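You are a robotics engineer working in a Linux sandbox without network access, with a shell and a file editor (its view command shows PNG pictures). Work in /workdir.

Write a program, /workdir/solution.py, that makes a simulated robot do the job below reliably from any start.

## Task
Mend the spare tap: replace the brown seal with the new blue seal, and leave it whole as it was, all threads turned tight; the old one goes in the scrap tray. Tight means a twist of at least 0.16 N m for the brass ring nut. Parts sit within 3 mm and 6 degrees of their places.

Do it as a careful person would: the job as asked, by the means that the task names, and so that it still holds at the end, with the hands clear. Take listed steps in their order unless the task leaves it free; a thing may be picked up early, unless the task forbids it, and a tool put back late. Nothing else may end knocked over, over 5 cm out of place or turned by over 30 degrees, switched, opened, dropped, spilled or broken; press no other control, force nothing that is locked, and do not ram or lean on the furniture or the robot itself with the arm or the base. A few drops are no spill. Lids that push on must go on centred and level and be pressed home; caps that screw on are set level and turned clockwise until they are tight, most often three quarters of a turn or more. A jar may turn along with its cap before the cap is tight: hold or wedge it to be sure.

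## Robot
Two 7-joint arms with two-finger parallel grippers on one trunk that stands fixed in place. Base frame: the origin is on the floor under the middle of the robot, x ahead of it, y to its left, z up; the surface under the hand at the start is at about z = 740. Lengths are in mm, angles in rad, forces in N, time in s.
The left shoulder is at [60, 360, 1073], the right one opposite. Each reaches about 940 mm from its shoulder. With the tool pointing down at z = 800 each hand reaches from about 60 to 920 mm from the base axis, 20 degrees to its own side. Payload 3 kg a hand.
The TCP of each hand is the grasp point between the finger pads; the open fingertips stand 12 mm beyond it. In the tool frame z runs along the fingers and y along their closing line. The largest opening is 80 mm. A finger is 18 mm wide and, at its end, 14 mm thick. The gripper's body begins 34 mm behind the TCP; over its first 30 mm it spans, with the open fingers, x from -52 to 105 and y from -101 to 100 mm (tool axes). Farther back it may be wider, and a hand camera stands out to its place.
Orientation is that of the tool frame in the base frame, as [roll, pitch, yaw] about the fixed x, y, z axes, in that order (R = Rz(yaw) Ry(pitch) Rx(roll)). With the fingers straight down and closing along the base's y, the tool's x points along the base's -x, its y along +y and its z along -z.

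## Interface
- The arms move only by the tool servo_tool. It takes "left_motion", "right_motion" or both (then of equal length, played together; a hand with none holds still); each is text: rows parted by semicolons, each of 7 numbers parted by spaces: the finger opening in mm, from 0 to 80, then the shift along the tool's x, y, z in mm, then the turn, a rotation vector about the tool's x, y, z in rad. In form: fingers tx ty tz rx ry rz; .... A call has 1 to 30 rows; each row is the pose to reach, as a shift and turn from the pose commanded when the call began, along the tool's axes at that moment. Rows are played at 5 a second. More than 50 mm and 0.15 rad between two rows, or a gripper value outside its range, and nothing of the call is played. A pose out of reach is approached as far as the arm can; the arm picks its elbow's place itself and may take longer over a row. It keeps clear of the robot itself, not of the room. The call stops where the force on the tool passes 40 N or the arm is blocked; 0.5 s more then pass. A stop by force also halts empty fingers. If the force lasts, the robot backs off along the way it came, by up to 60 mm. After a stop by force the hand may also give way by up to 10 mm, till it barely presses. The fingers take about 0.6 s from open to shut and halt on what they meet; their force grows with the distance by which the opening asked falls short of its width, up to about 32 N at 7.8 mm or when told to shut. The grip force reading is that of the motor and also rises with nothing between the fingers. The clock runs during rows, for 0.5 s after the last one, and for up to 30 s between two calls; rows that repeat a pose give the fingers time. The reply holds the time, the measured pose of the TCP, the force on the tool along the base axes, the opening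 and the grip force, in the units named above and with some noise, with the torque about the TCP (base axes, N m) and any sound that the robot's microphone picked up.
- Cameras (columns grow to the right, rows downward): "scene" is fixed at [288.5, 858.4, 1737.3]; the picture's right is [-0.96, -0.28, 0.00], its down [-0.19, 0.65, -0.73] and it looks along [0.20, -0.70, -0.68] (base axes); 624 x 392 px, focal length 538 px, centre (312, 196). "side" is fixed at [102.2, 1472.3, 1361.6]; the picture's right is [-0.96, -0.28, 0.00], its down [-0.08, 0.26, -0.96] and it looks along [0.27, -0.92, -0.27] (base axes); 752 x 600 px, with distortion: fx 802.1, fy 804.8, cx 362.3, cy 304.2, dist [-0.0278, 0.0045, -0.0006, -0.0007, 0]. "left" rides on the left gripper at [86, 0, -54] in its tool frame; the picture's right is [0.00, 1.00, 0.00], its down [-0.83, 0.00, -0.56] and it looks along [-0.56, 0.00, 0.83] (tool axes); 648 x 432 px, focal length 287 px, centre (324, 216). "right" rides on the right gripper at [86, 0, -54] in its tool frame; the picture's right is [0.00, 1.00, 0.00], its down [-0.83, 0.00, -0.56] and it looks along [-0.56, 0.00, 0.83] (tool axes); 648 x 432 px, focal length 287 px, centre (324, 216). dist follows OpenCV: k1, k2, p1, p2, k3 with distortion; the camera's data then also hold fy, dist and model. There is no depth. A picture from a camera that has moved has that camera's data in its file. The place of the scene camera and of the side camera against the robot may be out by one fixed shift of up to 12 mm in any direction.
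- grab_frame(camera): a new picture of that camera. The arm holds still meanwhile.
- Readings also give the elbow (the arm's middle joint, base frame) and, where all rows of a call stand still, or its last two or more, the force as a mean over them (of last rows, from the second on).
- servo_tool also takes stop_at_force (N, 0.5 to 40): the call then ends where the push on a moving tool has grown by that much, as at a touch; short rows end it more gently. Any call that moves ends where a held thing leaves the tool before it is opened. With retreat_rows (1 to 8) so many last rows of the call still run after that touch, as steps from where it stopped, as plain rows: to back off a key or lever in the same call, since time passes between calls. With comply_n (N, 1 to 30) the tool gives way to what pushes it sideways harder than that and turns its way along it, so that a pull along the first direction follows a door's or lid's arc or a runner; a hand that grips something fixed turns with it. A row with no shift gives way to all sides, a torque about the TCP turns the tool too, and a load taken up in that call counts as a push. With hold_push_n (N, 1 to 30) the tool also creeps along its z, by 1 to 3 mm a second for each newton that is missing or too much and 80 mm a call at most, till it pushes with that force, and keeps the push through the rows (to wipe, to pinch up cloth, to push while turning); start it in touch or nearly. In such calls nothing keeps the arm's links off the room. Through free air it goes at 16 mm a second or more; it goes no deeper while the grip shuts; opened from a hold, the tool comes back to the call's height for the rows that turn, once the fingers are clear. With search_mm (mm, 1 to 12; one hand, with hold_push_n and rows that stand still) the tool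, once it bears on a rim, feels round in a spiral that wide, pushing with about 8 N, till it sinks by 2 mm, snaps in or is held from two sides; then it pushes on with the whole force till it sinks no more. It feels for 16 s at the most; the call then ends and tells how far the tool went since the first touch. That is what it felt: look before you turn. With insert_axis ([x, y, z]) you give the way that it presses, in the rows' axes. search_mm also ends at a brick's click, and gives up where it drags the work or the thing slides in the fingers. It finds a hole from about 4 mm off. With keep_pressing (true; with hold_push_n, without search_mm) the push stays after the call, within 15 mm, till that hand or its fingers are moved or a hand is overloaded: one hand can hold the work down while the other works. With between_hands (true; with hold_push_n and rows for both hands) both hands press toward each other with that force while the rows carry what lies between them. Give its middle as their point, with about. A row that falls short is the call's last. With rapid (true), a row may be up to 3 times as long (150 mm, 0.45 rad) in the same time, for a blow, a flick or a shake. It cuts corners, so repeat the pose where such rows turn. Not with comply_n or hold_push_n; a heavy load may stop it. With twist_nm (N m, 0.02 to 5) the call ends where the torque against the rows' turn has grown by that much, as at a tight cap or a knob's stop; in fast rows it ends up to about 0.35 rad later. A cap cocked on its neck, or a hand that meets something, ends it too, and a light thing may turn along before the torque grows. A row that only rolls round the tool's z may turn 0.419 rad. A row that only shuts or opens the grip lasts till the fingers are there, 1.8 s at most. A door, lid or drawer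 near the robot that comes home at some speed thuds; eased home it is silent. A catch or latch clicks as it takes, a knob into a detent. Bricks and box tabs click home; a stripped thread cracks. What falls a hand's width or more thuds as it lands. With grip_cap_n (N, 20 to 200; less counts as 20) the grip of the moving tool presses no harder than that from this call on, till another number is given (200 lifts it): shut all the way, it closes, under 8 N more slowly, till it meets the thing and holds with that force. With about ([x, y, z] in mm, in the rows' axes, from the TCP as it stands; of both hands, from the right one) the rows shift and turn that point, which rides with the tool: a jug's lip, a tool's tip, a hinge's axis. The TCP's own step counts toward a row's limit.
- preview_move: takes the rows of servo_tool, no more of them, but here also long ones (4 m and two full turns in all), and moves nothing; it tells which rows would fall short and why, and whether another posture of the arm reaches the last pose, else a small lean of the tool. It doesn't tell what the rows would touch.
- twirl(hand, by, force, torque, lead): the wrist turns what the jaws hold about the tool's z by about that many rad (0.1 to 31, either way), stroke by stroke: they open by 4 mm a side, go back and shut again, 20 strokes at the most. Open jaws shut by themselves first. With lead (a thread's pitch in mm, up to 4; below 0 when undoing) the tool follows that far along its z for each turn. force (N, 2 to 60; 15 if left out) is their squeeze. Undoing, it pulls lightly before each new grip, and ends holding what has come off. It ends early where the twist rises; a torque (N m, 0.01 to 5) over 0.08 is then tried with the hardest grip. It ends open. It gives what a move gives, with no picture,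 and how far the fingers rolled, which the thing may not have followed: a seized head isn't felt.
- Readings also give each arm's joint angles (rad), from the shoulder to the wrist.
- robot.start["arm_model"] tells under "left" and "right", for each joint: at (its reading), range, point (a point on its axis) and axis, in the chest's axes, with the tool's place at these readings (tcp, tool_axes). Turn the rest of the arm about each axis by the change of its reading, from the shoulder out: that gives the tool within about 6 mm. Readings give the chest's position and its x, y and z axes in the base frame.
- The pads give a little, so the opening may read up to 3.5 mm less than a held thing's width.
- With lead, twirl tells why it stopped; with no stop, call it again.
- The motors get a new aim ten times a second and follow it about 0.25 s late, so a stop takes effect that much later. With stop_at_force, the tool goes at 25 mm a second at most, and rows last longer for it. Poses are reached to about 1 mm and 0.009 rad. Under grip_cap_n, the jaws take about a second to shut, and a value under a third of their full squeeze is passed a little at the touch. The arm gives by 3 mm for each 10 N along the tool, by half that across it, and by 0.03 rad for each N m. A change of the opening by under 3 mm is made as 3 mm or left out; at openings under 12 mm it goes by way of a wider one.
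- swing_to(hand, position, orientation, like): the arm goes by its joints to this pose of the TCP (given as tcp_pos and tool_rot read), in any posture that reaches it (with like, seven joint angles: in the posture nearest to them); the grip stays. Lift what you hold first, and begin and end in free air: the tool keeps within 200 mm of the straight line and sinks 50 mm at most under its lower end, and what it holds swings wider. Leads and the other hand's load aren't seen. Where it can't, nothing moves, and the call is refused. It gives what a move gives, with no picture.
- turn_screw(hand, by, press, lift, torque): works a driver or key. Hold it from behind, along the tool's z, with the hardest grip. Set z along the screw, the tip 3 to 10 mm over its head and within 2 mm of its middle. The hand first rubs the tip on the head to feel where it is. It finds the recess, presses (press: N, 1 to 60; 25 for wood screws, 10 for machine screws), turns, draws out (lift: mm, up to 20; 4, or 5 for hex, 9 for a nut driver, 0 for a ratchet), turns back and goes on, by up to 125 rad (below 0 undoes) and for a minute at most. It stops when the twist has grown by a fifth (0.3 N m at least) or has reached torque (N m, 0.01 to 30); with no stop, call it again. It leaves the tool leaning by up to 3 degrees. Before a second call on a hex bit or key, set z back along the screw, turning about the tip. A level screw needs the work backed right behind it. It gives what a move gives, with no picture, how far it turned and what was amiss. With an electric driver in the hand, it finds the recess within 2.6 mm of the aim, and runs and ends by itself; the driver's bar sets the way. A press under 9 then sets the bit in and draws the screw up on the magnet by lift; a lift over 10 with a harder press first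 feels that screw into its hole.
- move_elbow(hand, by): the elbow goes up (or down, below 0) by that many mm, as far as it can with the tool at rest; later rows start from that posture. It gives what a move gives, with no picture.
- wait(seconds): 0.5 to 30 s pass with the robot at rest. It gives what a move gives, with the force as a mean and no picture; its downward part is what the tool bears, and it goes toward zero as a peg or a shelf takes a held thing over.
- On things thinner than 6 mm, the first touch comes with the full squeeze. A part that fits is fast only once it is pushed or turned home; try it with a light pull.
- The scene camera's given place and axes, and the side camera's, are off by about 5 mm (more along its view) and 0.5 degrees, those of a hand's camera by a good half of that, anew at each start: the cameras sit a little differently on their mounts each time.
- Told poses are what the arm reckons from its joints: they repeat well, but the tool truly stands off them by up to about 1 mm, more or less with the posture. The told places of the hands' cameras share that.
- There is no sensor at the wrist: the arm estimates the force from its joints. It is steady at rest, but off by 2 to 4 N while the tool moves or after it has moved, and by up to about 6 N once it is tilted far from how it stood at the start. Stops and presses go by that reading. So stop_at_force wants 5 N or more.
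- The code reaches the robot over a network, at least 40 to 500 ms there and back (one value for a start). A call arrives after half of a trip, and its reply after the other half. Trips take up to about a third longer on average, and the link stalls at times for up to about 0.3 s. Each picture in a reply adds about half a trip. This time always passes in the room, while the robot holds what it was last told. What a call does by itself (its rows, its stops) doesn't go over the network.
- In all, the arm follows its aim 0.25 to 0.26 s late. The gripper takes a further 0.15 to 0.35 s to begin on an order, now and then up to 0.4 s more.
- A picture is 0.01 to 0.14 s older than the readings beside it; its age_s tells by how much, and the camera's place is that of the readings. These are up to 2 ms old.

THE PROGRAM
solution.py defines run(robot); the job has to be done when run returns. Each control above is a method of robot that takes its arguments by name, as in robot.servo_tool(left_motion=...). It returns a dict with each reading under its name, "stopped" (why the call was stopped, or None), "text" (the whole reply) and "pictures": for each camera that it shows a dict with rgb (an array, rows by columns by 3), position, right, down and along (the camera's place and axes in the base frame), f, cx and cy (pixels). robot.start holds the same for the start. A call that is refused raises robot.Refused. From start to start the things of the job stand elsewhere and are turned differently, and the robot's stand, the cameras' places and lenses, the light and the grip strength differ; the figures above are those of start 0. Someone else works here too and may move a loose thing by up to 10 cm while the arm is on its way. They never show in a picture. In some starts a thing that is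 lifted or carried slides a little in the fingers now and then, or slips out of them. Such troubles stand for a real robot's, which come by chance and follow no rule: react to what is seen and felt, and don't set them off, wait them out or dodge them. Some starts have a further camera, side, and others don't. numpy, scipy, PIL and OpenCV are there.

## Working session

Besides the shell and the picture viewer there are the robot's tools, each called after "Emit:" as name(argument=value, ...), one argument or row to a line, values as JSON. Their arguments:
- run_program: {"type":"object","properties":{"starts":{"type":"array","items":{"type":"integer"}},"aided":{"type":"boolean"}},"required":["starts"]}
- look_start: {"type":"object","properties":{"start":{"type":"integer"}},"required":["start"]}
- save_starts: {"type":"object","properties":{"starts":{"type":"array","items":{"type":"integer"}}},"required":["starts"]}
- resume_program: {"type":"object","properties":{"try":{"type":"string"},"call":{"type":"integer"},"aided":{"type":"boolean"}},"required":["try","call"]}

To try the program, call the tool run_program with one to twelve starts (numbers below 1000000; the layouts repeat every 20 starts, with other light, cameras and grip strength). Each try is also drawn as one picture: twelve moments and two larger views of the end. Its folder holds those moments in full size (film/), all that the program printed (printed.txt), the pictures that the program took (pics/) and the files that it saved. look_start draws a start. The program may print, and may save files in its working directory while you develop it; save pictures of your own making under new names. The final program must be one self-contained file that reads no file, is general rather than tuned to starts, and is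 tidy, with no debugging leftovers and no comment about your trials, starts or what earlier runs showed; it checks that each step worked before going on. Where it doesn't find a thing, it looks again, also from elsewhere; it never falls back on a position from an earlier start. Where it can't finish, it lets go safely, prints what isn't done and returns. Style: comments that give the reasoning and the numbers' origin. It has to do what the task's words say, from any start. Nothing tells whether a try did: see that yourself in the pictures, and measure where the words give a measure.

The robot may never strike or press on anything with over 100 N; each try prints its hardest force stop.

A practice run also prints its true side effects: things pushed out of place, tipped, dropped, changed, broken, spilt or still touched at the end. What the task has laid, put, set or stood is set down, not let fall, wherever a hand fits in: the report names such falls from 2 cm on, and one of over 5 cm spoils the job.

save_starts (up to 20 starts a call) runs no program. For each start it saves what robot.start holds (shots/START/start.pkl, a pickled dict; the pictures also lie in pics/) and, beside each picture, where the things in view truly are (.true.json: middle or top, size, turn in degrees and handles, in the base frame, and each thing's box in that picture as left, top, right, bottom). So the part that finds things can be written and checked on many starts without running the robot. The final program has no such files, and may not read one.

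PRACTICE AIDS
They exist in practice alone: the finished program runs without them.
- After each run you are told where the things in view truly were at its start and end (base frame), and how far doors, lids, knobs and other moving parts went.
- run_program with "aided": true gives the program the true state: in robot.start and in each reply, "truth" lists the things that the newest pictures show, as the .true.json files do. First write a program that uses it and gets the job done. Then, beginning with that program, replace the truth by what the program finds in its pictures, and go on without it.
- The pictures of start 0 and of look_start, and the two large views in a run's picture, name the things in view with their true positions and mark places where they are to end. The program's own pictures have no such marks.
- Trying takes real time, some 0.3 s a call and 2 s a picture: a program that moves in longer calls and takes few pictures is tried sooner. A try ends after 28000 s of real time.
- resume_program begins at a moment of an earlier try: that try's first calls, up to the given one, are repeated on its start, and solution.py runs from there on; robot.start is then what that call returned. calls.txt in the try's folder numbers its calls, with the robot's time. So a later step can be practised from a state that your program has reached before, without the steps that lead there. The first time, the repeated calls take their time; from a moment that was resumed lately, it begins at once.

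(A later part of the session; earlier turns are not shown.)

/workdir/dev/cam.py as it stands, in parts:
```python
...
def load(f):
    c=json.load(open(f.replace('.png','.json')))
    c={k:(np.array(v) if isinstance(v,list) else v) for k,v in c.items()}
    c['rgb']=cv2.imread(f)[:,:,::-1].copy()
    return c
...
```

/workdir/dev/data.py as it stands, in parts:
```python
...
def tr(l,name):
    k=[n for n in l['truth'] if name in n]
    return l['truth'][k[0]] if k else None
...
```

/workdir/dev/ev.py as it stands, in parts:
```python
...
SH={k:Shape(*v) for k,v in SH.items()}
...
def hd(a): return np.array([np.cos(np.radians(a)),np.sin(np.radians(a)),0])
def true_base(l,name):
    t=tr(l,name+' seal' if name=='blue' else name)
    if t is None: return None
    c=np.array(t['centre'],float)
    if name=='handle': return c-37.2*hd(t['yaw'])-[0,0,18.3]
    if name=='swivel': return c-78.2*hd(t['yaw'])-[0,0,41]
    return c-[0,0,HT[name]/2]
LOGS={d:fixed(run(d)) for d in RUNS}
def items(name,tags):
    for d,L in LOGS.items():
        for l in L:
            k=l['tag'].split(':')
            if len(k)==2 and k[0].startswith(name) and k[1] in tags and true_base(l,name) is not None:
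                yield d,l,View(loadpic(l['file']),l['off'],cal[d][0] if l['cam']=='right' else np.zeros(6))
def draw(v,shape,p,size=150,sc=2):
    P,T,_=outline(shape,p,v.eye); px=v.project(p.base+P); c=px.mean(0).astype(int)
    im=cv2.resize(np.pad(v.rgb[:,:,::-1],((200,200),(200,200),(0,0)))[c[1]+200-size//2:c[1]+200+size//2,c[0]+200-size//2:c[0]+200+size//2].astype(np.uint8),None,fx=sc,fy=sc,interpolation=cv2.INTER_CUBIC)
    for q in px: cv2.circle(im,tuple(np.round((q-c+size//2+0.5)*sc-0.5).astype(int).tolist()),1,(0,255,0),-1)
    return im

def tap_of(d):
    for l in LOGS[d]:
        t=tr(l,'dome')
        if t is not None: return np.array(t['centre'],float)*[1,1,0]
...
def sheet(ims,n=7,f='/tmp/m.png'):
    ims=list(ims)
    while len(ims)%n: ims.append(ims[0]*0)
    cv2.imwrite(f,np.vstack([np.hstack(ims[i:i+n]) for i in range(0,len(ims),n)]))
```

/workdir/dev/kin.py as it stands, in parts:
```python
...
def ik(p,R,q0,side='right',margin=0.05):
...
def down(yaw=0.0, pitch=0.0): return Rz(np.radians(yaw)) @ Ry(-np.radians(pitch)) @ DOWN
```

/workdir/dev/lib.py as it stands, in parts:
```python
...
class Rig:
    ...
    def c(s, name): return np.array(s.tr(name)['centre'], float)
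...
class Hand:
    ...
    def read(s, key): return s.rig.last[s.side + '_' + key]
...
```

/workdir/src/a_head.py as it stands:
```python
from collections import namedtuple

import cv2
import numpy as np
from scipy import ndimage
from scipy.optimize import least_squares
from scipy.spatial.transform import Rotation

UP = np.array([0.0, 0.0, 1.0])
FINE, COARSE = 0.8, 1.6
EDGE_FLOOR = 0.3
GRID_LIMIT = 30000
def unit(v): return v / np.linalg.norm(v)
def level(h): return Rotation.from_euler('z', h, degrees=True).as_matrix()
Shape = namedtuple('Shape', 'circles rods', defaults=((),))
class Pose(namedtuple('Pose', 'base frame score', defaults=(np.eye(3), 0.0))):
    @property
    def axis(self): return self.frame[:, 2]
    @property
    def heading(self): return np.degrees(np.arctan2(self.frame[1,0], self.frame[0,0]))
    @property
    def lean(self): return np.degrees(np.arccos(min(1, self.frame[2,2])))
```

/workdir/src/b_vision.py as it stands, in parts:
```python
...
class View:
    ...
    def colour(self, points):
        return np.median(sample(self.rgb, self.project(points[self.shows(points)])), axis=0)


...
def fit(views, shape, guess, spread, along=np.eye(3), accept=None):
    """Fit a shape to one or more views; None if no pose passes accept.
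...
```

```bash
cd /workdir && cat > /tmp/t1.py <<'EOF'
exec(open('/workdir/dev/ev.py').read())
def stats(name,tag,spread,shape=None,show=0,z=None):
    E=[];ims=[]
    for d,l,v in items(name,[tag]):
        b=true_base(l,name); t=tr(l,name+' seal' if name=='blue' else name)
        sh=shape or SH[name]
        F=level(t['yaw'])
        if name=='swivel':
            a=np.radians(t['tilt']); b=b+UP*(78*np.sin(a)+1-(3*np.sin(a)*57/3))*0
        hy=np.degrees(np.arctan2(-l['axes'][1,0],-l['axes'][0,0])); A=level(hy)
        p=fit([v],sh,Pose(b+[1,-1,0.5*(spread[2]>0)],F),spread,A)
        e=A.T@(p.base-b); ax=A.T@p.axis
        E.append([*e,np.degrees(ax[0]),np.degrees(ax[1]),t['tilt'],p.score]); ims.append(draw(v,sh,p,size=260 if name in('swivel','brown') else 180,sc=1 if name in('swivel','brown') else 1.5))
    E=np.array(E); print('%-7s %-8s n=%2d mean'%(name,tag,len(E)),E.mean(0),'sd',E.std(0),'min score %.2f'%E[:,-1].min())
    if show: print(E)
    return ims
A=[]
A+=stats('swivel','lifted',(4,2,6,2,8,3))[:7]
stats('swivel','hover',(4,2,6,2,8,3),show=1)
stats('swivel','parked',(4,4,4,0,0,6))
stats('swivel','search',(6,6,0,0,0,10))
stats('swivel','done',(1,1,12,0,0,10))
A+=stats('brown','up',(4,2,5,3,6,0))[:7]
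A+=stats('brown','hung',(6,4,5,10,55,0),show=1)[:7]
stats('brown','parked',(20,20,0,0,0,0))
sheet(A)
B=[]
B+=stats('blue','above',(10,10,0,0,0,0))[:7]
B+=stats('blue','near',(5,5,0,0,0,0))[:7]
B+=stats('blue','round',(5,2,5,3,8,0),show=1)[:7]
sheet(B,f='/tmp/m2.png')
EOF
python /tmp/t1.py
```

```text
swivel  lifted   n=11 mean [ 0.36 -0.15 -1.47  0.05  0.16  0.18  0.74] sd [0.82 0.9  0.9  0.33 0.17 0.39 0.04] min score 0.66
swivel  hover    n= 4 mean [ 0.64 -0.12 -1.07  0.11  0.31  1.5   0.73] sd [1.12 0.44 2.1  1.31 0.3  0.87 0.05] min score 0.66
[[ 0.65  0.64 -2.09 -0.31  0.1   1.    0.74]
 [ 1.55 -0.38 -2.73 -1.09  0.27  1.    0.74]
 [ 1.54 -0.42 -1.98 -0.48  0.06  1.    0.79]
 [-1.19 -0.32  2.53  2.33  0.82  3.    0.66]]
swivel  parked   n=10 mean [ 0.45 -0.2   0.6   0.    0.    3.3   0.72] sd [0.51 0.65 2.03 0.   0.   0.9  0.05] min score 0.63
swivel  search   n= 4 mean [-0.45  0.23  0.    0.    0.    3.75  0.71] sd [0.19 0.76 0.   0.   0.   1.3  0.03] min score 0.66
swivel  done     n= 3 mean [-0.66 -0.08  2.15  0.   -0.    2.33  0.61] sd [0.38 0.21 0.68 0.   0.   0.47 0.03] min score 0.57
brown   up       n=10 mean [-0.53 -0.71 -0.23 -1.19 -0.24  2.8   0.55] sd [2.29 1.57 3.98 1.91 0.38 2.89 0.05] min score 0.44
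brown   hung     n=10 mean [-5.92 -1.85 -0.22 36.44  3.4  42.2   0.53] sd [1.81 2.35 3.27 4.01 7.13 2.79 0.04] min score 0.45
[[ -6.76  -1.03  -2.04  40.15  -0.57  36.     0.5 ]
 [ -3.94  -4.53   5.9   31.65  11.23  43.     0.51]
 [ -5.71  -4.09  -3.17  39.7    7.9   43.     0.52]
 [ -7.11   1.67  -2.73  41.75  -0.48  45.     0.52]
 [ -9.66   1.21  -2.95  33.06  -1.84  41.     0.53]
 [ -5.87   0.14   1.23  39.73   9.07  42.     0.56]
 [ -6.87  -4.94  -0.86  40.53  10.68  44.     0.54]
 [ -3.9   -0.22  -0.31  33.18 -12.42  46.     0.62]
 [ -3.17  -3.36  -2.89  33.23   8.87  39.     0.54]
 [ -6.27  -3.36   5.61  31.42   1.53  43.     0.45]]
brown   parked   n= 8 mean [ 0.    0.43  0.   -0.    0.    5.62  0.57] sd [ 3.45  1.54  0.    0.    0.   14.88  0.12] min score 0.39
blue    above    n= 8 mean [ 0.54  0.03  0.   -0.   -0.    0.    0.86] sd [0.8  0.79 0.   0.   0.   0.   0.03] min score 0.80
blue    near     n= 8 mean [-0.13 -0.07 -0.    0.    0.    0.    0.68] sd [1.25 0.84 0.   0.   0.   0.   0.04] min score 0.58
blue    round    n= 8 mean [-0.32 -0.    0.04 -0.31  0.    0.    0.56] sd [1.37 0.59 1.71 2.43 0.96 0.   0.11] min score 0.47
[[-0.67  0.25  3.58 -0.31 -0.84  0.    0.82]
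 [-1.76 -0.07  0.31 -0.79 -1.61  0.    0.47]
 [ 2.48 -1.21 -2.26 -4.79  1.6   0.    0.48]
 [-0.12 -0.28 -1.95 -2.61 -0.39  0.    0.57]
 [ 0.96 -0.22 -0.81  2.34 -0.13  0.    0.52]
 [-0.71  0.08  0.27  0.57  0.02  0.    0.53]
 [-2.    0.44  0.87  3.43  0.22  0.    0.53]
 [-0.78  0.99  0.31 -0.3   1.14  0.    0.57]]
```

View /tmp/m.png

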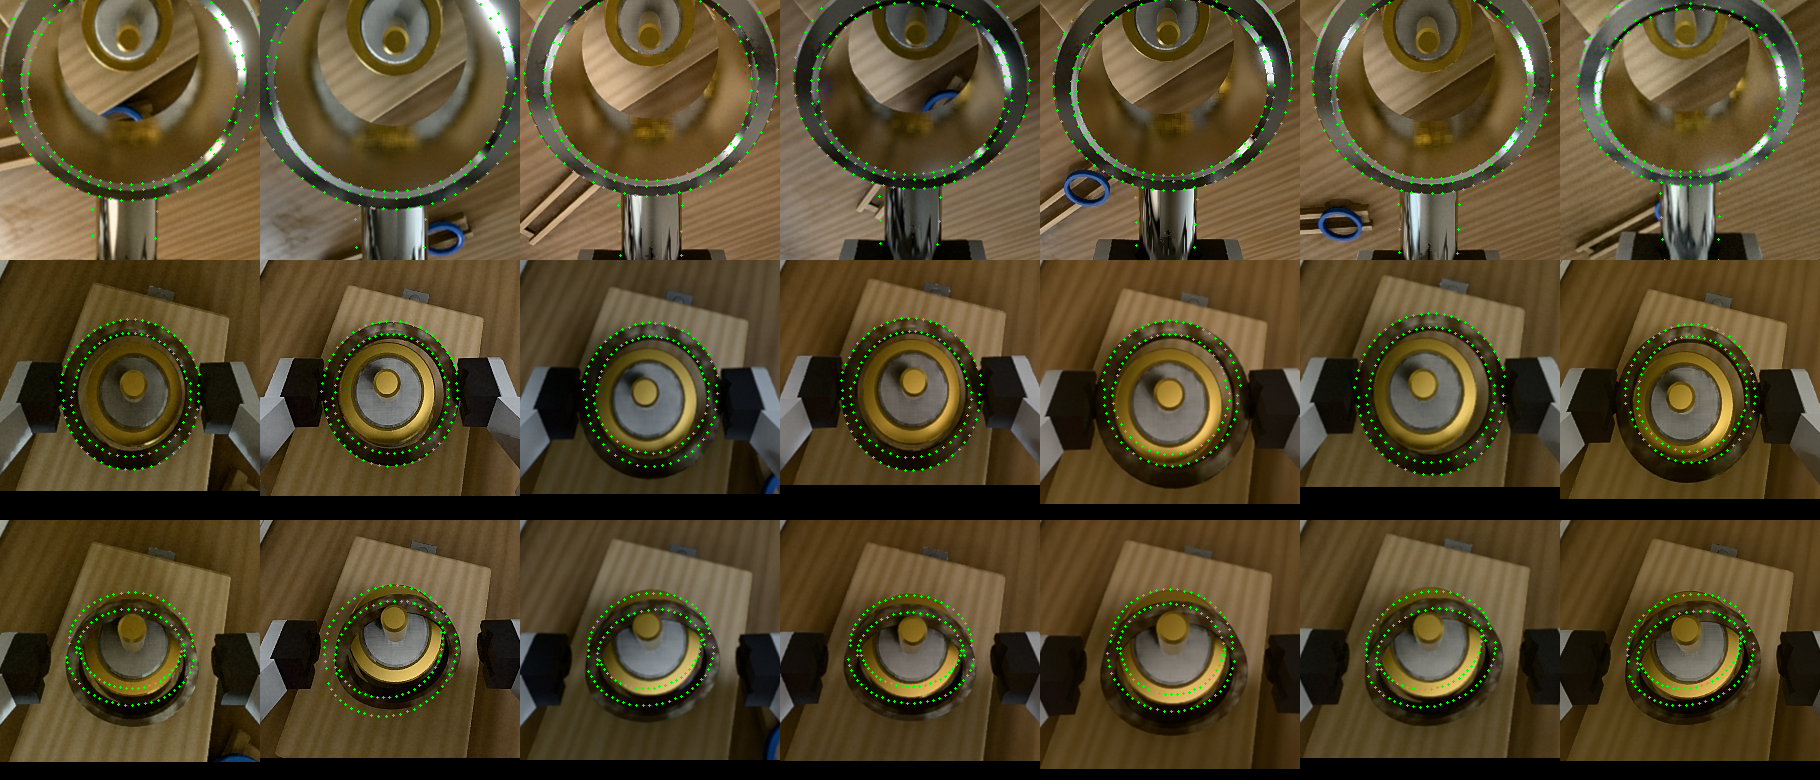

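```bash
cd /workdir && for f in e21 e22 e23 e24 e25 e26; do echo "--- $f"; cat dev/$f.py; done; for r in 026 027 028 029; do echo == $r; cut -c1-150 runs/${r}_start1/printed.txt | head -24; done
```

```text
--- e21
def run(robot):
    g = Rig(robot); L, R = g.L, g.R
    L.gap=47.5
    def mv(z, **k):
        try: L.to_z(z, **k)
        except Dropped: print('dropped?')
        L.show('z%d'%z); L.pic('x'); t=g.tr('brown'); print('    ',t['centre'],t['size'],t['tilt'])
    for z in (900,910,940): mv(z, step=5)
    g.last=robot.wait(seconds=5); L.show('wait')
    for z in (900,893,890,885,875,865,850): mv(z, step=3, stop_at_force=6)
    mv(930, step=5)
    for gp in (44.4,41.2,38,34.8,30):
        L.gap=gp; mv(930, rest=3)
--- e22
def run(robot):
    g = Rig(robot); L, R = g.L, g.R
    def st(tag):
        L.pic('x'); t=g.tr('blue seal'); print('%-10s'%tag, 'gap',L.read('finger_gap'),L.read('finger_force'),'tcp',L.at,'ring',t['centre'],t['size'],t['tilt'],'dz',L.at[2]-t['centre'][2], (g.last['stopped'] or '')[:60])
    b=np.array([501,71,0.])
    L.go(b+UP*900,26,0,0,gap=62); L.to_z(780); L.to_z(757,step=4,stop_at_force=6); st('open')
    def tryit(f):
        try: f()
        except Dropped: print('dropped?')
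    for gp in (48,44.5,41,37,30,0):
        tryit(lambda: L.grip(gp)); st('g%s'%gp)
    for z in (770,800,840,860,900):
        tryit(lambda: L.to_z(z,step=10)); st('z%d'%z)
    g.last=robot.wait(seconds=5); st('wait')
    tryit(lambda: L.to_z(770)); tryit(lambda: L.to_z(757,step=3,stop_at_force=6)); L.grip(62); st('released')
    L.to_z(767); 
    tryit(lambda: L.grip(0)); st('shallow')
    for z in (775,800,840,860,900):
        tryit(lambda: L.to_z(z,step=10)); st('z%d'%z)
--- e23
def run(robot):
    g = Rig(robot); L, R = g.L, g.R
    def st(tag):
        L.pic('x'); t=g.tr('brown'); print('%-10s'%tag, 'gap',L.read('finger_gap'),L.read('finger_force'),'tcp',L.at,'ring',t['centre'],t['tilt'],'dz %.1f'%(L.at[2]-t['centre'][2]), (g.last['stopped'] or '')[:60])
    def tryit(f):
        try: f()
        except Dropped: print('dropped?')
    L.gap=62
    L.grip(GAP); L.to_z(872, step=8); st('up')
    if MODE=='fast':
        tryit(lambda: L.to_z(972, step=50)); st('fast')
        tryit(lambda: L.to_z(990, step=20)); st('after')
    else:
        L.to_z(880, step=8)
        for k in range(6):
            tryit(lambda: L.by(2.2*heading(285))); st('side')
        tryit(lambda: L.to_z(930, step=10)); st('after')
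--- e24
def run(robot):
    g = Rig(robot); L, R = g.L, g.R
    def st(tag):
        L.pic('x'); t=g.tr('blue seal'); print('%-10s'%tag, 'gap',L.read('finger_gap'),L.read('finger_force'),'tcp',L.at,'ring',t['centre'],t['tilt'],'dz %.1f'%(L.at[2]-t['centre'][2]), (g.last['stopped'] or '')[:60])
    def tryit(f):
        try: f()
        except Dropped: print('dropped?')
    b=np.array([501,71,0.])
    L.go(b+UP*900,116,0,0,gap=62); L.to_z(780); L.to_z(757,step=4,stop_at_force=6); st('open')
    for z0 in (757,766):
      for gp in (49,47.5,46,43):
        L.go(g.c('blue seal')*[1,1,0]+UP*z0); tryit(lambda: L.grip(gp)); st('g%s'%gp)
        tryit(lambda: L.by([0,0,8],step=4)); st('  lifted')
        g.last=robot.wait(seconds=4); st('  waited')
        if gp==46:
            tryit(lambda: L.grip(0)); st('  shut')
        tryit(lambda: L.to_z(z0,step=4)); L.grip(62)
    L.to_z(800); L.go(tilt=50)
    f=heading(296)
    for gp in (47.5,45,0):
        L.go(g.c('blue seal')*[1,1,0]-5*f+UP*767); tryit(lambda: L.grip(gp)); st('tilt g%s'%gp)
        tryit(lambda: L.by([0,0,8],step=4)); st('  lifted')
        g.last=robot.wait(seconds=4); st('  waited')
        tryit(lambda: L.to_z(767,step=4)); L.grip(62)
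--- e25
def run(robot):
    g = Rig(robot); L, R = g.L, g.R
    def st(tag):
        L.pic('x'); t=g.tr('brown'); print('%-10s'%tag, 'gap',L.read('finger_gap'),L.read('finger_force'),'tcp',L.at,'ring',t['centre'],t['tilt'],'dz %.1f'%(L.at[2]-t['centre'][2]), (g.last['stopped'] or '')[:60])
    def tryit(f):
        try: f()
        except Dropped: print('dropped?')
    L.gap=62
    L.grip(GAP); L.to_z(887, step=8); st('up')
    u=attitude(L.a).T@UP
    L.play([[a,*(u*b),0,0,0] for a,b in ROWS]); L.gap=ROWS[-1][0]; L.sync(); st('crossed')
    g.last=robot.wait(seconds=3); st('wait')
    tryit(lambda: L.to_z(930, step=10)); st('after')
    tryit(lambda: L.to_z(900, step=10)); st('down')
    for z in (895,890,885,880,875,868,850):
        tryit(lambda: L.to_z(z, step=3, stop_at_force=6)); st('down')
--- e26
def run(robot):
    g = Rig(robot); L, R = g.L, g.R
    def st(tag):
        L.pic('x'); t=g.tr('blue seal'); print('%-10s'%tag, 'gap',L.read('finger_gap'),L.read('finger_force'),'tcp',L.at,'ring',t['centre'],t['tilt'],'dz %.1f'%(L.at[2]-t['centre'][2]), (g.last['stopped'] or '')[:60])
    def tryit(f):
        try: f()
        except Dropped: print('dropped?')
    b=np.array([501,71,0.]); tap=np.array([685,-50,0.])
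    L.go(b+UP*900,116,0,0,gap=62); L.to_z(780); L.to_z(755,step=4,stop_at_force=6); st('open')
    for gp in (43,39,35,31,27):
        L.to_z(755); tryit(lambda: L.grip(gp)); L.by([0,0,10],step=10); st('g%d'%gp); g.last=robot.wait(seconds=1.5); st('  wait'); L.grip(62)
    L.to_z(755); L.grip(44); L.by([0,0,10],step=10);  tryit(lambda: L.grip(0)); st('shut in air')
    L.to_z(920); L.go(tap+UP*920, 90); st('above')
    for z in (895,890,886,883,880,876,872):
        tryit(lambda: L.to_z(z,step=3,stop_at_force=8)); st('z%d'%z)
    tryit(lambda: L.to_z(910,step=10)); st('off')
== 026
up         gap 49.3 38.5 tcp [682.3 -45.4 872.4] ring [684.0, -51.0, 862.0] 1 dz 10.4 
STOP         t=244 [682.4 -45.3 973. ] [104.76  -0.16  59.99] F [0.1 1.  1.5] gap 0.0 30.2 stopped in row 2 (left hand): the held thing left the tool;
dropped?
fast       gap 0.0 30.2 tcp [682.4 -45.3 973. ] ring [678.0, -53.0, 852.0] 42 dz 121.0 stopped in row 2 (left hand): the held thing left the tool; 
after      gap 0.0 30.4 tcp [682.9 -45.  989.8] ring [678.0, -53.0, 852.0] 43 dz 137.8 
== 027
up         gap 49.3 38.5 tcp [682.3 -45.4 872.4] ring [684.0, -51.0, 862.0] 1 dz 10.4 
side       gap 49.3 38.6 tcp [683.  -47.7 880.2] ring [685.0, -54.0, 870.0] 1 dz 10.2 
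side       gap 49.3 38.9 tcp [683.8 -49.9 880.5] ring [685.0, -56.0, 870.0] 1 dz 10.5 
side       gap 49.3 38.7 tcp [684.1 -52.2 880.4] ring [686.0, -57.0, 870.0] 1 dz 10.4 
side       gap 49.3 38.9 tcp [684.7 -53.8 880.3] ring [686.0, -60.0, 870.0] 1 dz 10.3 
side       gap 49.3 38.9 tcp [685.4 -56.4 880.3] ring [687.0, -62.0, 870.0] 1 dz 10.3 
side       gap 49.3 38.9 tcp [685.5 -57.7 880.6] ring [687.0, -64.0, 870.0] 1 dz 10.6 
STOP         t=252 [685.6 -57.8 930.3] [104.88  -0.16  59.7 ] F [-0.2  0.9  1.4] gap 6.1 0.1 stopped in row 5 (left hand): the held thing left the too
dropped?
after      gap 6.1 0.1 tcp [685.6 -57.8 930.3] ring [683.0, -62.0, 855.0] 30 dz 75.3 stopped in row 5 (left hand): the held thing left the tool; 
== 028
open       gap 62.1 0.1 tcp [501.2  71.5 756.6] ring [501.0, 71.0, 756.0] 0 dz 0.6 
g49        gap 49.3 2.0 tcp [501.2  71.4 756.7] ring [501.0, 72.0, 756.0] 0 dz 0.7 
  lifted   gap 49.3 1.4 tcp [500.6  71.6 764.4] ring [501.0, 72.0, 759.0] 0 dz 5.4 
  waited   gap 49.3 1.4 tcp [500.6  71.7 764.4] ring [501.0, 72.0, 756.0] 0 dz 8.4 
g47.5      gap 47.6 0.5 tcp [499.9  72.1 756.9] ring [500.0, 72.0, 756.0] 0 dz 0.9 
  lifted   gap 47.8 1.6 tcp [500.1  72.3 764.8] ring [500.0, 72.0, 761.0] 0 dz 3.8 
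  waited   gap 47.6 1.4 tcp [500.   72.3 764.8] ring [500.0, 72.0, 756.0] 0 dz 8.8 
g46        gap 46.1 0.1 tcp [499.8  72.  757. ] ring [500.0, 72.0, 756.0] 0 dz 1.0 
  lifted   gap 45.8 0.4 tcp [499.8  72.  764.2] ring [500.0, 72.0, 757.0] 0 dz 7.2 
  waited   gap 46.1 1.0 tcp [499.8  72.1 764.2] ring [500.0, 72.0, 756.0] 0 dz 8.2 
  shut     gap 22.6 39.0 tcp [499.3  72.  764.7] ring [499.0, 72.0, 756.0] 0 dz 8.7 
OFF [-0.5  0.   7.6] t=271 [499.5  72.  764.6] [115.77  -0.03  -0.23] F [-6.3  3.  21.5] gap 22.6 39.0  ['stops so far: 1, the hardest at 42 N']
OFF [-0.4  0.   7.6] t=273 [499.6  72.  764.6] [115.77  -0.03  -0.23] F [-0.2  1.1  1. ] gap 61.8 0.0  ['stops so far: 1, the hardest at 42 N']
OFF [-0.4  0.   7.6] t=274 [499.6  72.  764.6] [115.77  -0.03  -0.23] F [-0.2  1.1  1. ] gap 61.8 0.1  ['stops so far: 1, the hardest at 42 N']
OFF [-0.3  0.   7.7] t=275 [499.7  72.  764.7] [115.77  -0.03  -0.23] F [-0.2  1.1  1.1] gap 42.9 1.7  ['stops so far: 1, the hardest at 42 N']
g43        gap 42.9 1.7 tcp [499.7  72.  764.7] ring [500.0, 72.0, 756.0] 0 dz 8.7 
  lifted   gap 43.2 2.6 tcp [499.7  72.  764.8] ring [500.0, 72.0, 756.0] 0 dz 8.8 
  waited   gap 42.9 1.4 tcp [499.7  71.9 764.9] ring [500.0, 72.0, 756.0] 0 dz 8.9 
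g49        gap 49.6 0.3 tcp [498.6  72.  765.7] ring [499.0, 72.0, 756.0] 0 dz 9.7 
  lifted   gap 49.0 0.7 tcp [498.6  72.2 773.4] ring [499.0, 72.0, 759.0] 0 dz 14.4 
  waited   gap 49.0 0.1 tcp [498.7  72.3 773.4] ring [499.0, 72.0, 756.0] 0 dz 17.4 
OFF [0.1 0.2 5.9] t=295 [499.1  72.2 771.9] [115.77  -0.03  -0.23] F [-4.7  0.8 15.9] gap 49.0 0.2  ['stops so far: 1, the hardest at 42 N']
OFF [0.3 0.2 6.2] t=298 [499.3  72.2 772.2] [115.77  -0.03  -0.29] F [-0.1 -0.2  0.9] gap 61.8 0.1  ['stops so far: 1, the hardest at 42 N']
OFF [0.3 0.2 6.2] t=298 [499.3  72.2 772.2] [115.77  -0.03  -0.29] F [-0.2 -0.2  0.9] gap 61.8 0.1  ['stops so far: 1, the hardest at 42 N']
== 029
up         gap 49.9 6.7 tcp [682.9 -45.4 887.6] ring [684.0, -51.0, 875.0] 9 dz 12.6 
crossed    gap 18.6 0.0 tcp [682.  -45.1 907.9] ring [678.0, -49.0, 853.0] 41 dz 54.9 stopped in row 3 (left hand): the held thing left the tool; 
wait       gap 0.0 30.4 tcp [682.  -45.2 907.9] ring [678.0, -49.0, 853.0] 42 dz 54.9 
after      gap 0.0 30.3 tcp [682.4 -45.1 929.2] ring [678.0, -49.0, 853.0] 42 dz 76.2 
down       gap 0.0 30.1 tcp [681.8 -45.1 900. ] ring [678.0, -49.0, 853.0] 42 dz 47.0 
down       gap 0.0 30.7 tcp [682.2 -45.3 896.6] ring [678.0, -49.0, 853.0] 42 dz 43.6 
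down       gap 0.0 30.2 tcp [682.4 -45.4 896.8] ring [678.0, -49.0, 853.0] 42 dz 43.8 stopped in row 2 (left hand): the force on the tool changed 
down       gap 0.0 30.3 tcp [682.7 -45.6 896.8] ring [678.0, -49.0, 853.0] 42 dz 43.8 stopped in row 3 (left hand): the force on the tool changed 
down       gap 0.0 30.4 tcp [682.3 -45.7 896.8] ring [678.0, -49.0, 853.0] 42 dz 43.8 stopped in row 3 (left hand): the force on the tool changed 
down       gap 0.0 30.8 tcp [682.6 -45.7 896.8] ring [678.0, -49.0, 853.0] 42 dz 43.8 stopped in row 3 (left hand): the force on the tool changed 
down       gap 0.0 30.8 tcp [682.1 -45.5 896.8] ring [678.0, -49.0, 853.0] 42 dz 43.8 stopped in row 3 (left hand): the force on the tool changed 
down       gap 0.0 29.9 tcp [682.6 -45.7 896.8] ring [678.0, -49.0, 853.0] 42 dz 43.8 stopped in row 3 (left hand): the force on the tool changed 
```

```bash
cd /workdir && cat > /tmp/t1.py <<'EOF'
exec(open('/workdir/dev/ev.py').read())
fw=hd(285); sd=hd(195)
ims=[]
for d,L in LOGS.items():
    tap=tap_of(d); out=[]
    for l in L:
        if l['tag'] in('brown:grip','brown:up','brown:hung','brown:regrip','brown:lifted'):
            t=tr(l,'brown'); c=np.array(t['centre'])-tap; a=l['at']-tap
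            if l['tag']!='brown:grip': out.append('%s ring(%.0f,%.0f,%.0f)%d tcp(%.0f,%.0f,%.0f) g%.1f'%(l['tag'][6:8],c@fw,c@sd,c[2],t['tilt'],a@fw,a@sd,a[2],l['gap']))
            if l['tag']=='brown:regrip': ims.append(cv2.imread(l['file'])[220:,190:460])
    if out: print(d[-7:],' | '.join(out))
sheet(ims,5)
EOF
python /tmp/t1.py
```

```text
_start2 up ring(0,-1,866)1 tcp(-5,-0,878) g49.2 | hu ring(-8,-0,853)36 tcp(-13,-0,871) g60.3 | re ring(-8,-1,854)36 tcp(-7,-0,845) g49.5 | li ring(-6,-1,901)37 tcp(-6,-0,902) g23.2
_start4 up ring(-0,1,865)7 tcp(-5,1,876) g49.3 | hu ring(-9,2,852)43 tcp(-13,1,873) g60.5 | re ring(-9,1,853)43 tcp(-7,1,845) g49.7 | li ring(-8,1,902)43 tcp(-5,1,902) g23.0
_start5 up ring(1,1,866)2 tcp(-5,2,876) g49.4 | hu ring(-9,2,852)43 tcp(-13,2,870) g60.5 | re ring(-9,1,853)43 tcp(-7,1,845) g50.0 | li ring(-7,1,901)43 tcp(-6,2,902) g23.0
_start6 up ring(-1,-0,865)0 tcp(-4,0,878) g49.6 | hu ring(-8,-0,852)45 tcp(-12,-0,872) g60.5 | re ring(-8,-0,852)45 tcp(-6,-0,846) g49.6 | li ring(-7,0,901)45 tcp(-5,0,902) g22.7
_start8 up ring(1,1,866)0 tcp(-6,1,876) g49.3 | hu ring(-9,1,852)41 tcp(-13,1,869) g60.2 | re ring(-9,1,852)41 tcp(-8,1,845) g50.1 | li ring(-7,0,901)41 tcp(-6,0,902) g23.0
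start10 up ring(0,2,866)3 tcp(-5,3,876) g49.2 | hu ring(-9,2,852)42 tcp(-12,2,871) g60.4 | re ring(-9,2,857)41 tcp(-7,3,845) g49.2 | li ring(-7,2,905)42 tcp(-5,2,902) g22.8
start11 up ring(0,2,865)1 tcp(-4,2,877) g49.1 | hu ring(-9,2,852)44 tcp(-12,2,871) g60.1 | re ring(-7,0,855)43 tcp(-6,3,844) g44.8 | li ring(-8,2,852)46 tcp(-6,3,846) g44.3
start14 up ring(-0,-2,866)0 tcp(-6,-3,877) g49.5 | hu ring(-9,-2,852)46 tcp(-13,-3,870) g59.4 | re ring(-7,-1,855)43 tcp(-7,-3,845) g44.7 | li ring(-6,0,858)40 tcp(-8,-3,848) g43.8
start15 up ring(0,3,865)7 tcp(-4,2,877) g49.3 | hu ring(-9,3,853)39 tcp(-12,3,874) g60.2 | re ring(-6,-1,855)40 tcp(-6,2,845) g43.8 | li ring(-8,2,852)46 tcp(-4,3,847) g53.5
_start7 up ring(0,2,865)7 tcp(-5,2,875) g49.6 | hu ring(-10,2,852)43 tcp(-14,1,871) g60.3 | re ring(-9,2,853)43 tcp(-8,1,845) g50.0 | li ring(-7,2,899)42 tcp(-6,2,903) g22.9
```

View /tmp/m.png

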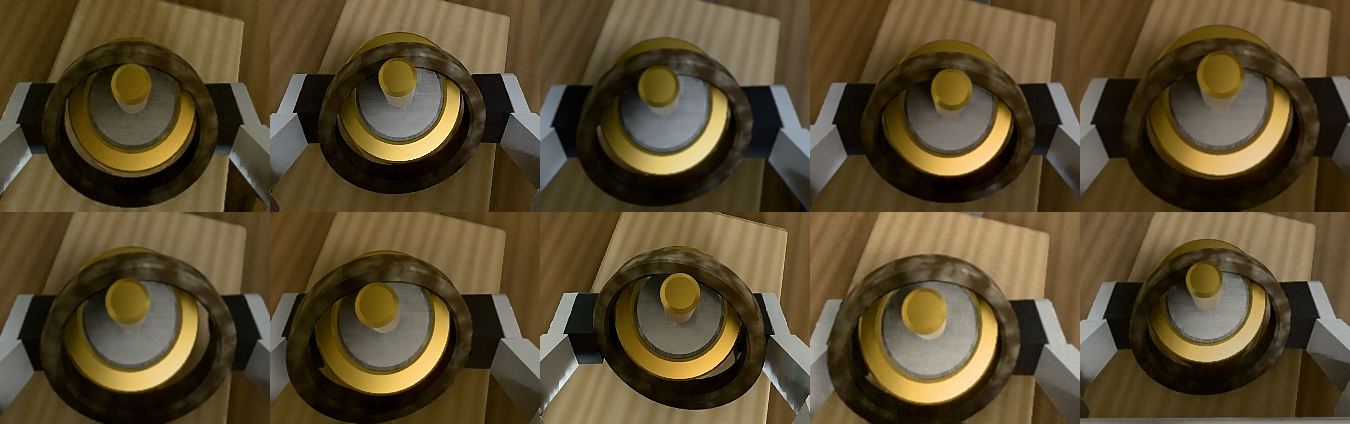

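```bash
cd /workdir && cat > /tmp/t1.py <<'EOF'
exec(open('/workdir/dev/ev.py').read())
FACE=dict(handle=(11,28),dome=(16,24),nut=(17,17),slip=(23,8),blue=(23.3,8),brown=(23.3,8),swivel=(23.5,37))
a=np.linspace(0,2*np.pi,40,endpoint=False); C=np.c_[np.cos(a),np.sin(a),0*a]
for n,(r,h) in FACE.items():
    E=[]
    for d,l,v in items(n,['parked','search','near'] if n not in('blue','brown') else ['above','near'] if n=='blue' else ['parked']):
        b=true_base(l,n); c=v.colour(b+r*C+h*UP); w=v.colour(b*[1,1,0]+UP*740+60*C)
        E.append([c[2]/c[0],c[1]/c[0],c.sum()/w.sum(),w[2]/w[0],w[1]/w[0],(c[2]/c[0])/(w[2]/w[0]),(c[1]/c[0])/(w[1]/w[0])])
    E=np.array(E); print(n,len(E),'min',E.min(0),'max',E.max(0))
import kin
q0=np.array([0.199,0.002,0.077,2.021,0,1.117,0.274])
for side,q in(('right',q0),('left',np.array([0.168,-0.26,0.134,2.361,0.04,1.04,0.278]))):
  for z in(755,935):
    out=[]
    for ang in (0,30,45,60):
        sg=1 if side=='right' else -1
        for r in range(740,900,10):
            p=np.array([60,-360*sg,z])+r*hd(ang*sg)
            if kin.ik(p,kin.down(0),q,side)[1]>2: break
        out.append(r-10)
    print(side,z,out)
for s in range(20):
    T={}
    for f in glob.glob('/workdir/shots/%d/pics/*.true.json'%s):
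        for t in json.load(open(f))['things']: T[t['name']]=t
    b=np.array(T['blue seal']['centre']); t=np.array([v for k,v in T.items() if k in('dome cover','slip ring','foot flange')][0]['centre'])
    print(s,t[:2],b[:2],'R %.0f'%np.hypot(b[0]-60,b[1]+360),'Ltap %.0f'%np.hypot(t[0]-60,t[1]-360),'tray',np.array(T['scrap']['top'][:2])-t[:2] if 'scrap' in T else None,end=' | ' if s%2==0 else '\n')
EOF
python /tmp/t1.py
```

```text
handle 18 min [0.64 0.9  0.84 0.37 0.75 1.2  1.08] max [1.07 1.04 2.98 0.68 0.88 2.37 1.28]
dome 19 min [0.67 0.91 0.74 0.37 0.75 1.25 1.03] max [1.03 1.07 2.36 0.82 1.04 2.29 1.35]
nut 18 min [0.12 0.75 0.73 0.45 0.76 0.2  0.89] max [0.59 0.89 2.58 0.68 0.9  0.95 1.07]
slip 19 min [0.25 0.74 0.77 0.29 0.74 0.43 0.83] max [1.04 1.05 2.39 0.64 0.89 2.74 1.3 ]
blue 16 min [ 5.69  3.08  0.92  0.27  0.71 14.51  4.17] max [18.7   9.26  1.62  0.45  0.81 59.94 12.62]
brown 8 min [0.11 0.48 0.88 0.03 0.13 0.98 0.99] max [0.58 0.85 1.95 0.6  0.86 8.15 5.07]
swivel 18 min [0.66 0.92 0.84 0.29 0.73 1.51 1.1 ] max [1.   1.06 1.66 0.57 0.87 2.63 1.36]
right 755 [800, 800, 800, 800]
right 935 [800, 800, 800, 800]
left 755 [800, 800, 800, 800]
left 935 [800, 800, 800, 800]
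0 [685.   0.] [459.  18.] R 550 Ltap 721 tray [ -5. 161.] | 1 [685. -50.] [501.  71.] R 617 Ltap 747 tray [ 70. 210.]
2 [ 685. -200.] [ 602. -139.] R 585 Ltap 839 tray [ 70. 210.] | 3 [685.   0.] [459.  88.] R 600 Ltap 721 tray [ 70. 210.]
4 [ 685. -100.] [585.  22.] R 649 Ltap 776 tray [ 70. 210.] | 5 [ 685. -100.] [579. -65.] R 597 Ltap 776 tray [ 70. 210.]
6 [735. -50.] [618. 131.] R 743 Ltap 790 tray [ 70. 210.] | 7 [ 685. -100.] [633. 113.] R 743 Ltap 776 tray [ 70. 210.]
8 [ 735. -200.] [600.  11.] R 655 Ltap 877 tray [ 70. 210.] | 9 [ 685. -100.] [546. -15.] R 596 Ltap 776 tray [ 70. 210.]
10 [735. -50.] [536.  96.] R 659 Ltap 790 tray [ 70. 210.] | 11 [ 735. -200.] [ 547. -148.] R 531 Ltap 877 tray [ 70. 210.]
12 [ 685. -100.] [541.  82.] R 653 Ltap 776 tray [ 70. 210.] | 13 [ 685. -100.] [630. 127.] R 750 Ltap 776 tray [ 70. 210.]
14 [ 685. -100.] [531. -57.] R 560 Ltap 776 tray [ 70. 210.] | 15 [ 685. -100.] [483. -70.] R 513 Ltap 776 tray [ 70. 210.]
16 [ 685. -150.] [501. -16.] R 559 Ltap 807 tray [ 70. 210.] | 17 [ 685. -100.] [493.   6.] R 567 Ltap 776 tray [ 70. 210.]
18 [ 735. -100.] [586. -41.] R 615 Ltap 817 tray [ 70. 210.] | 19 [ 685. -100.] [564. -33.] R 601 Ltap 776 tray [ 70. 210.]
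```

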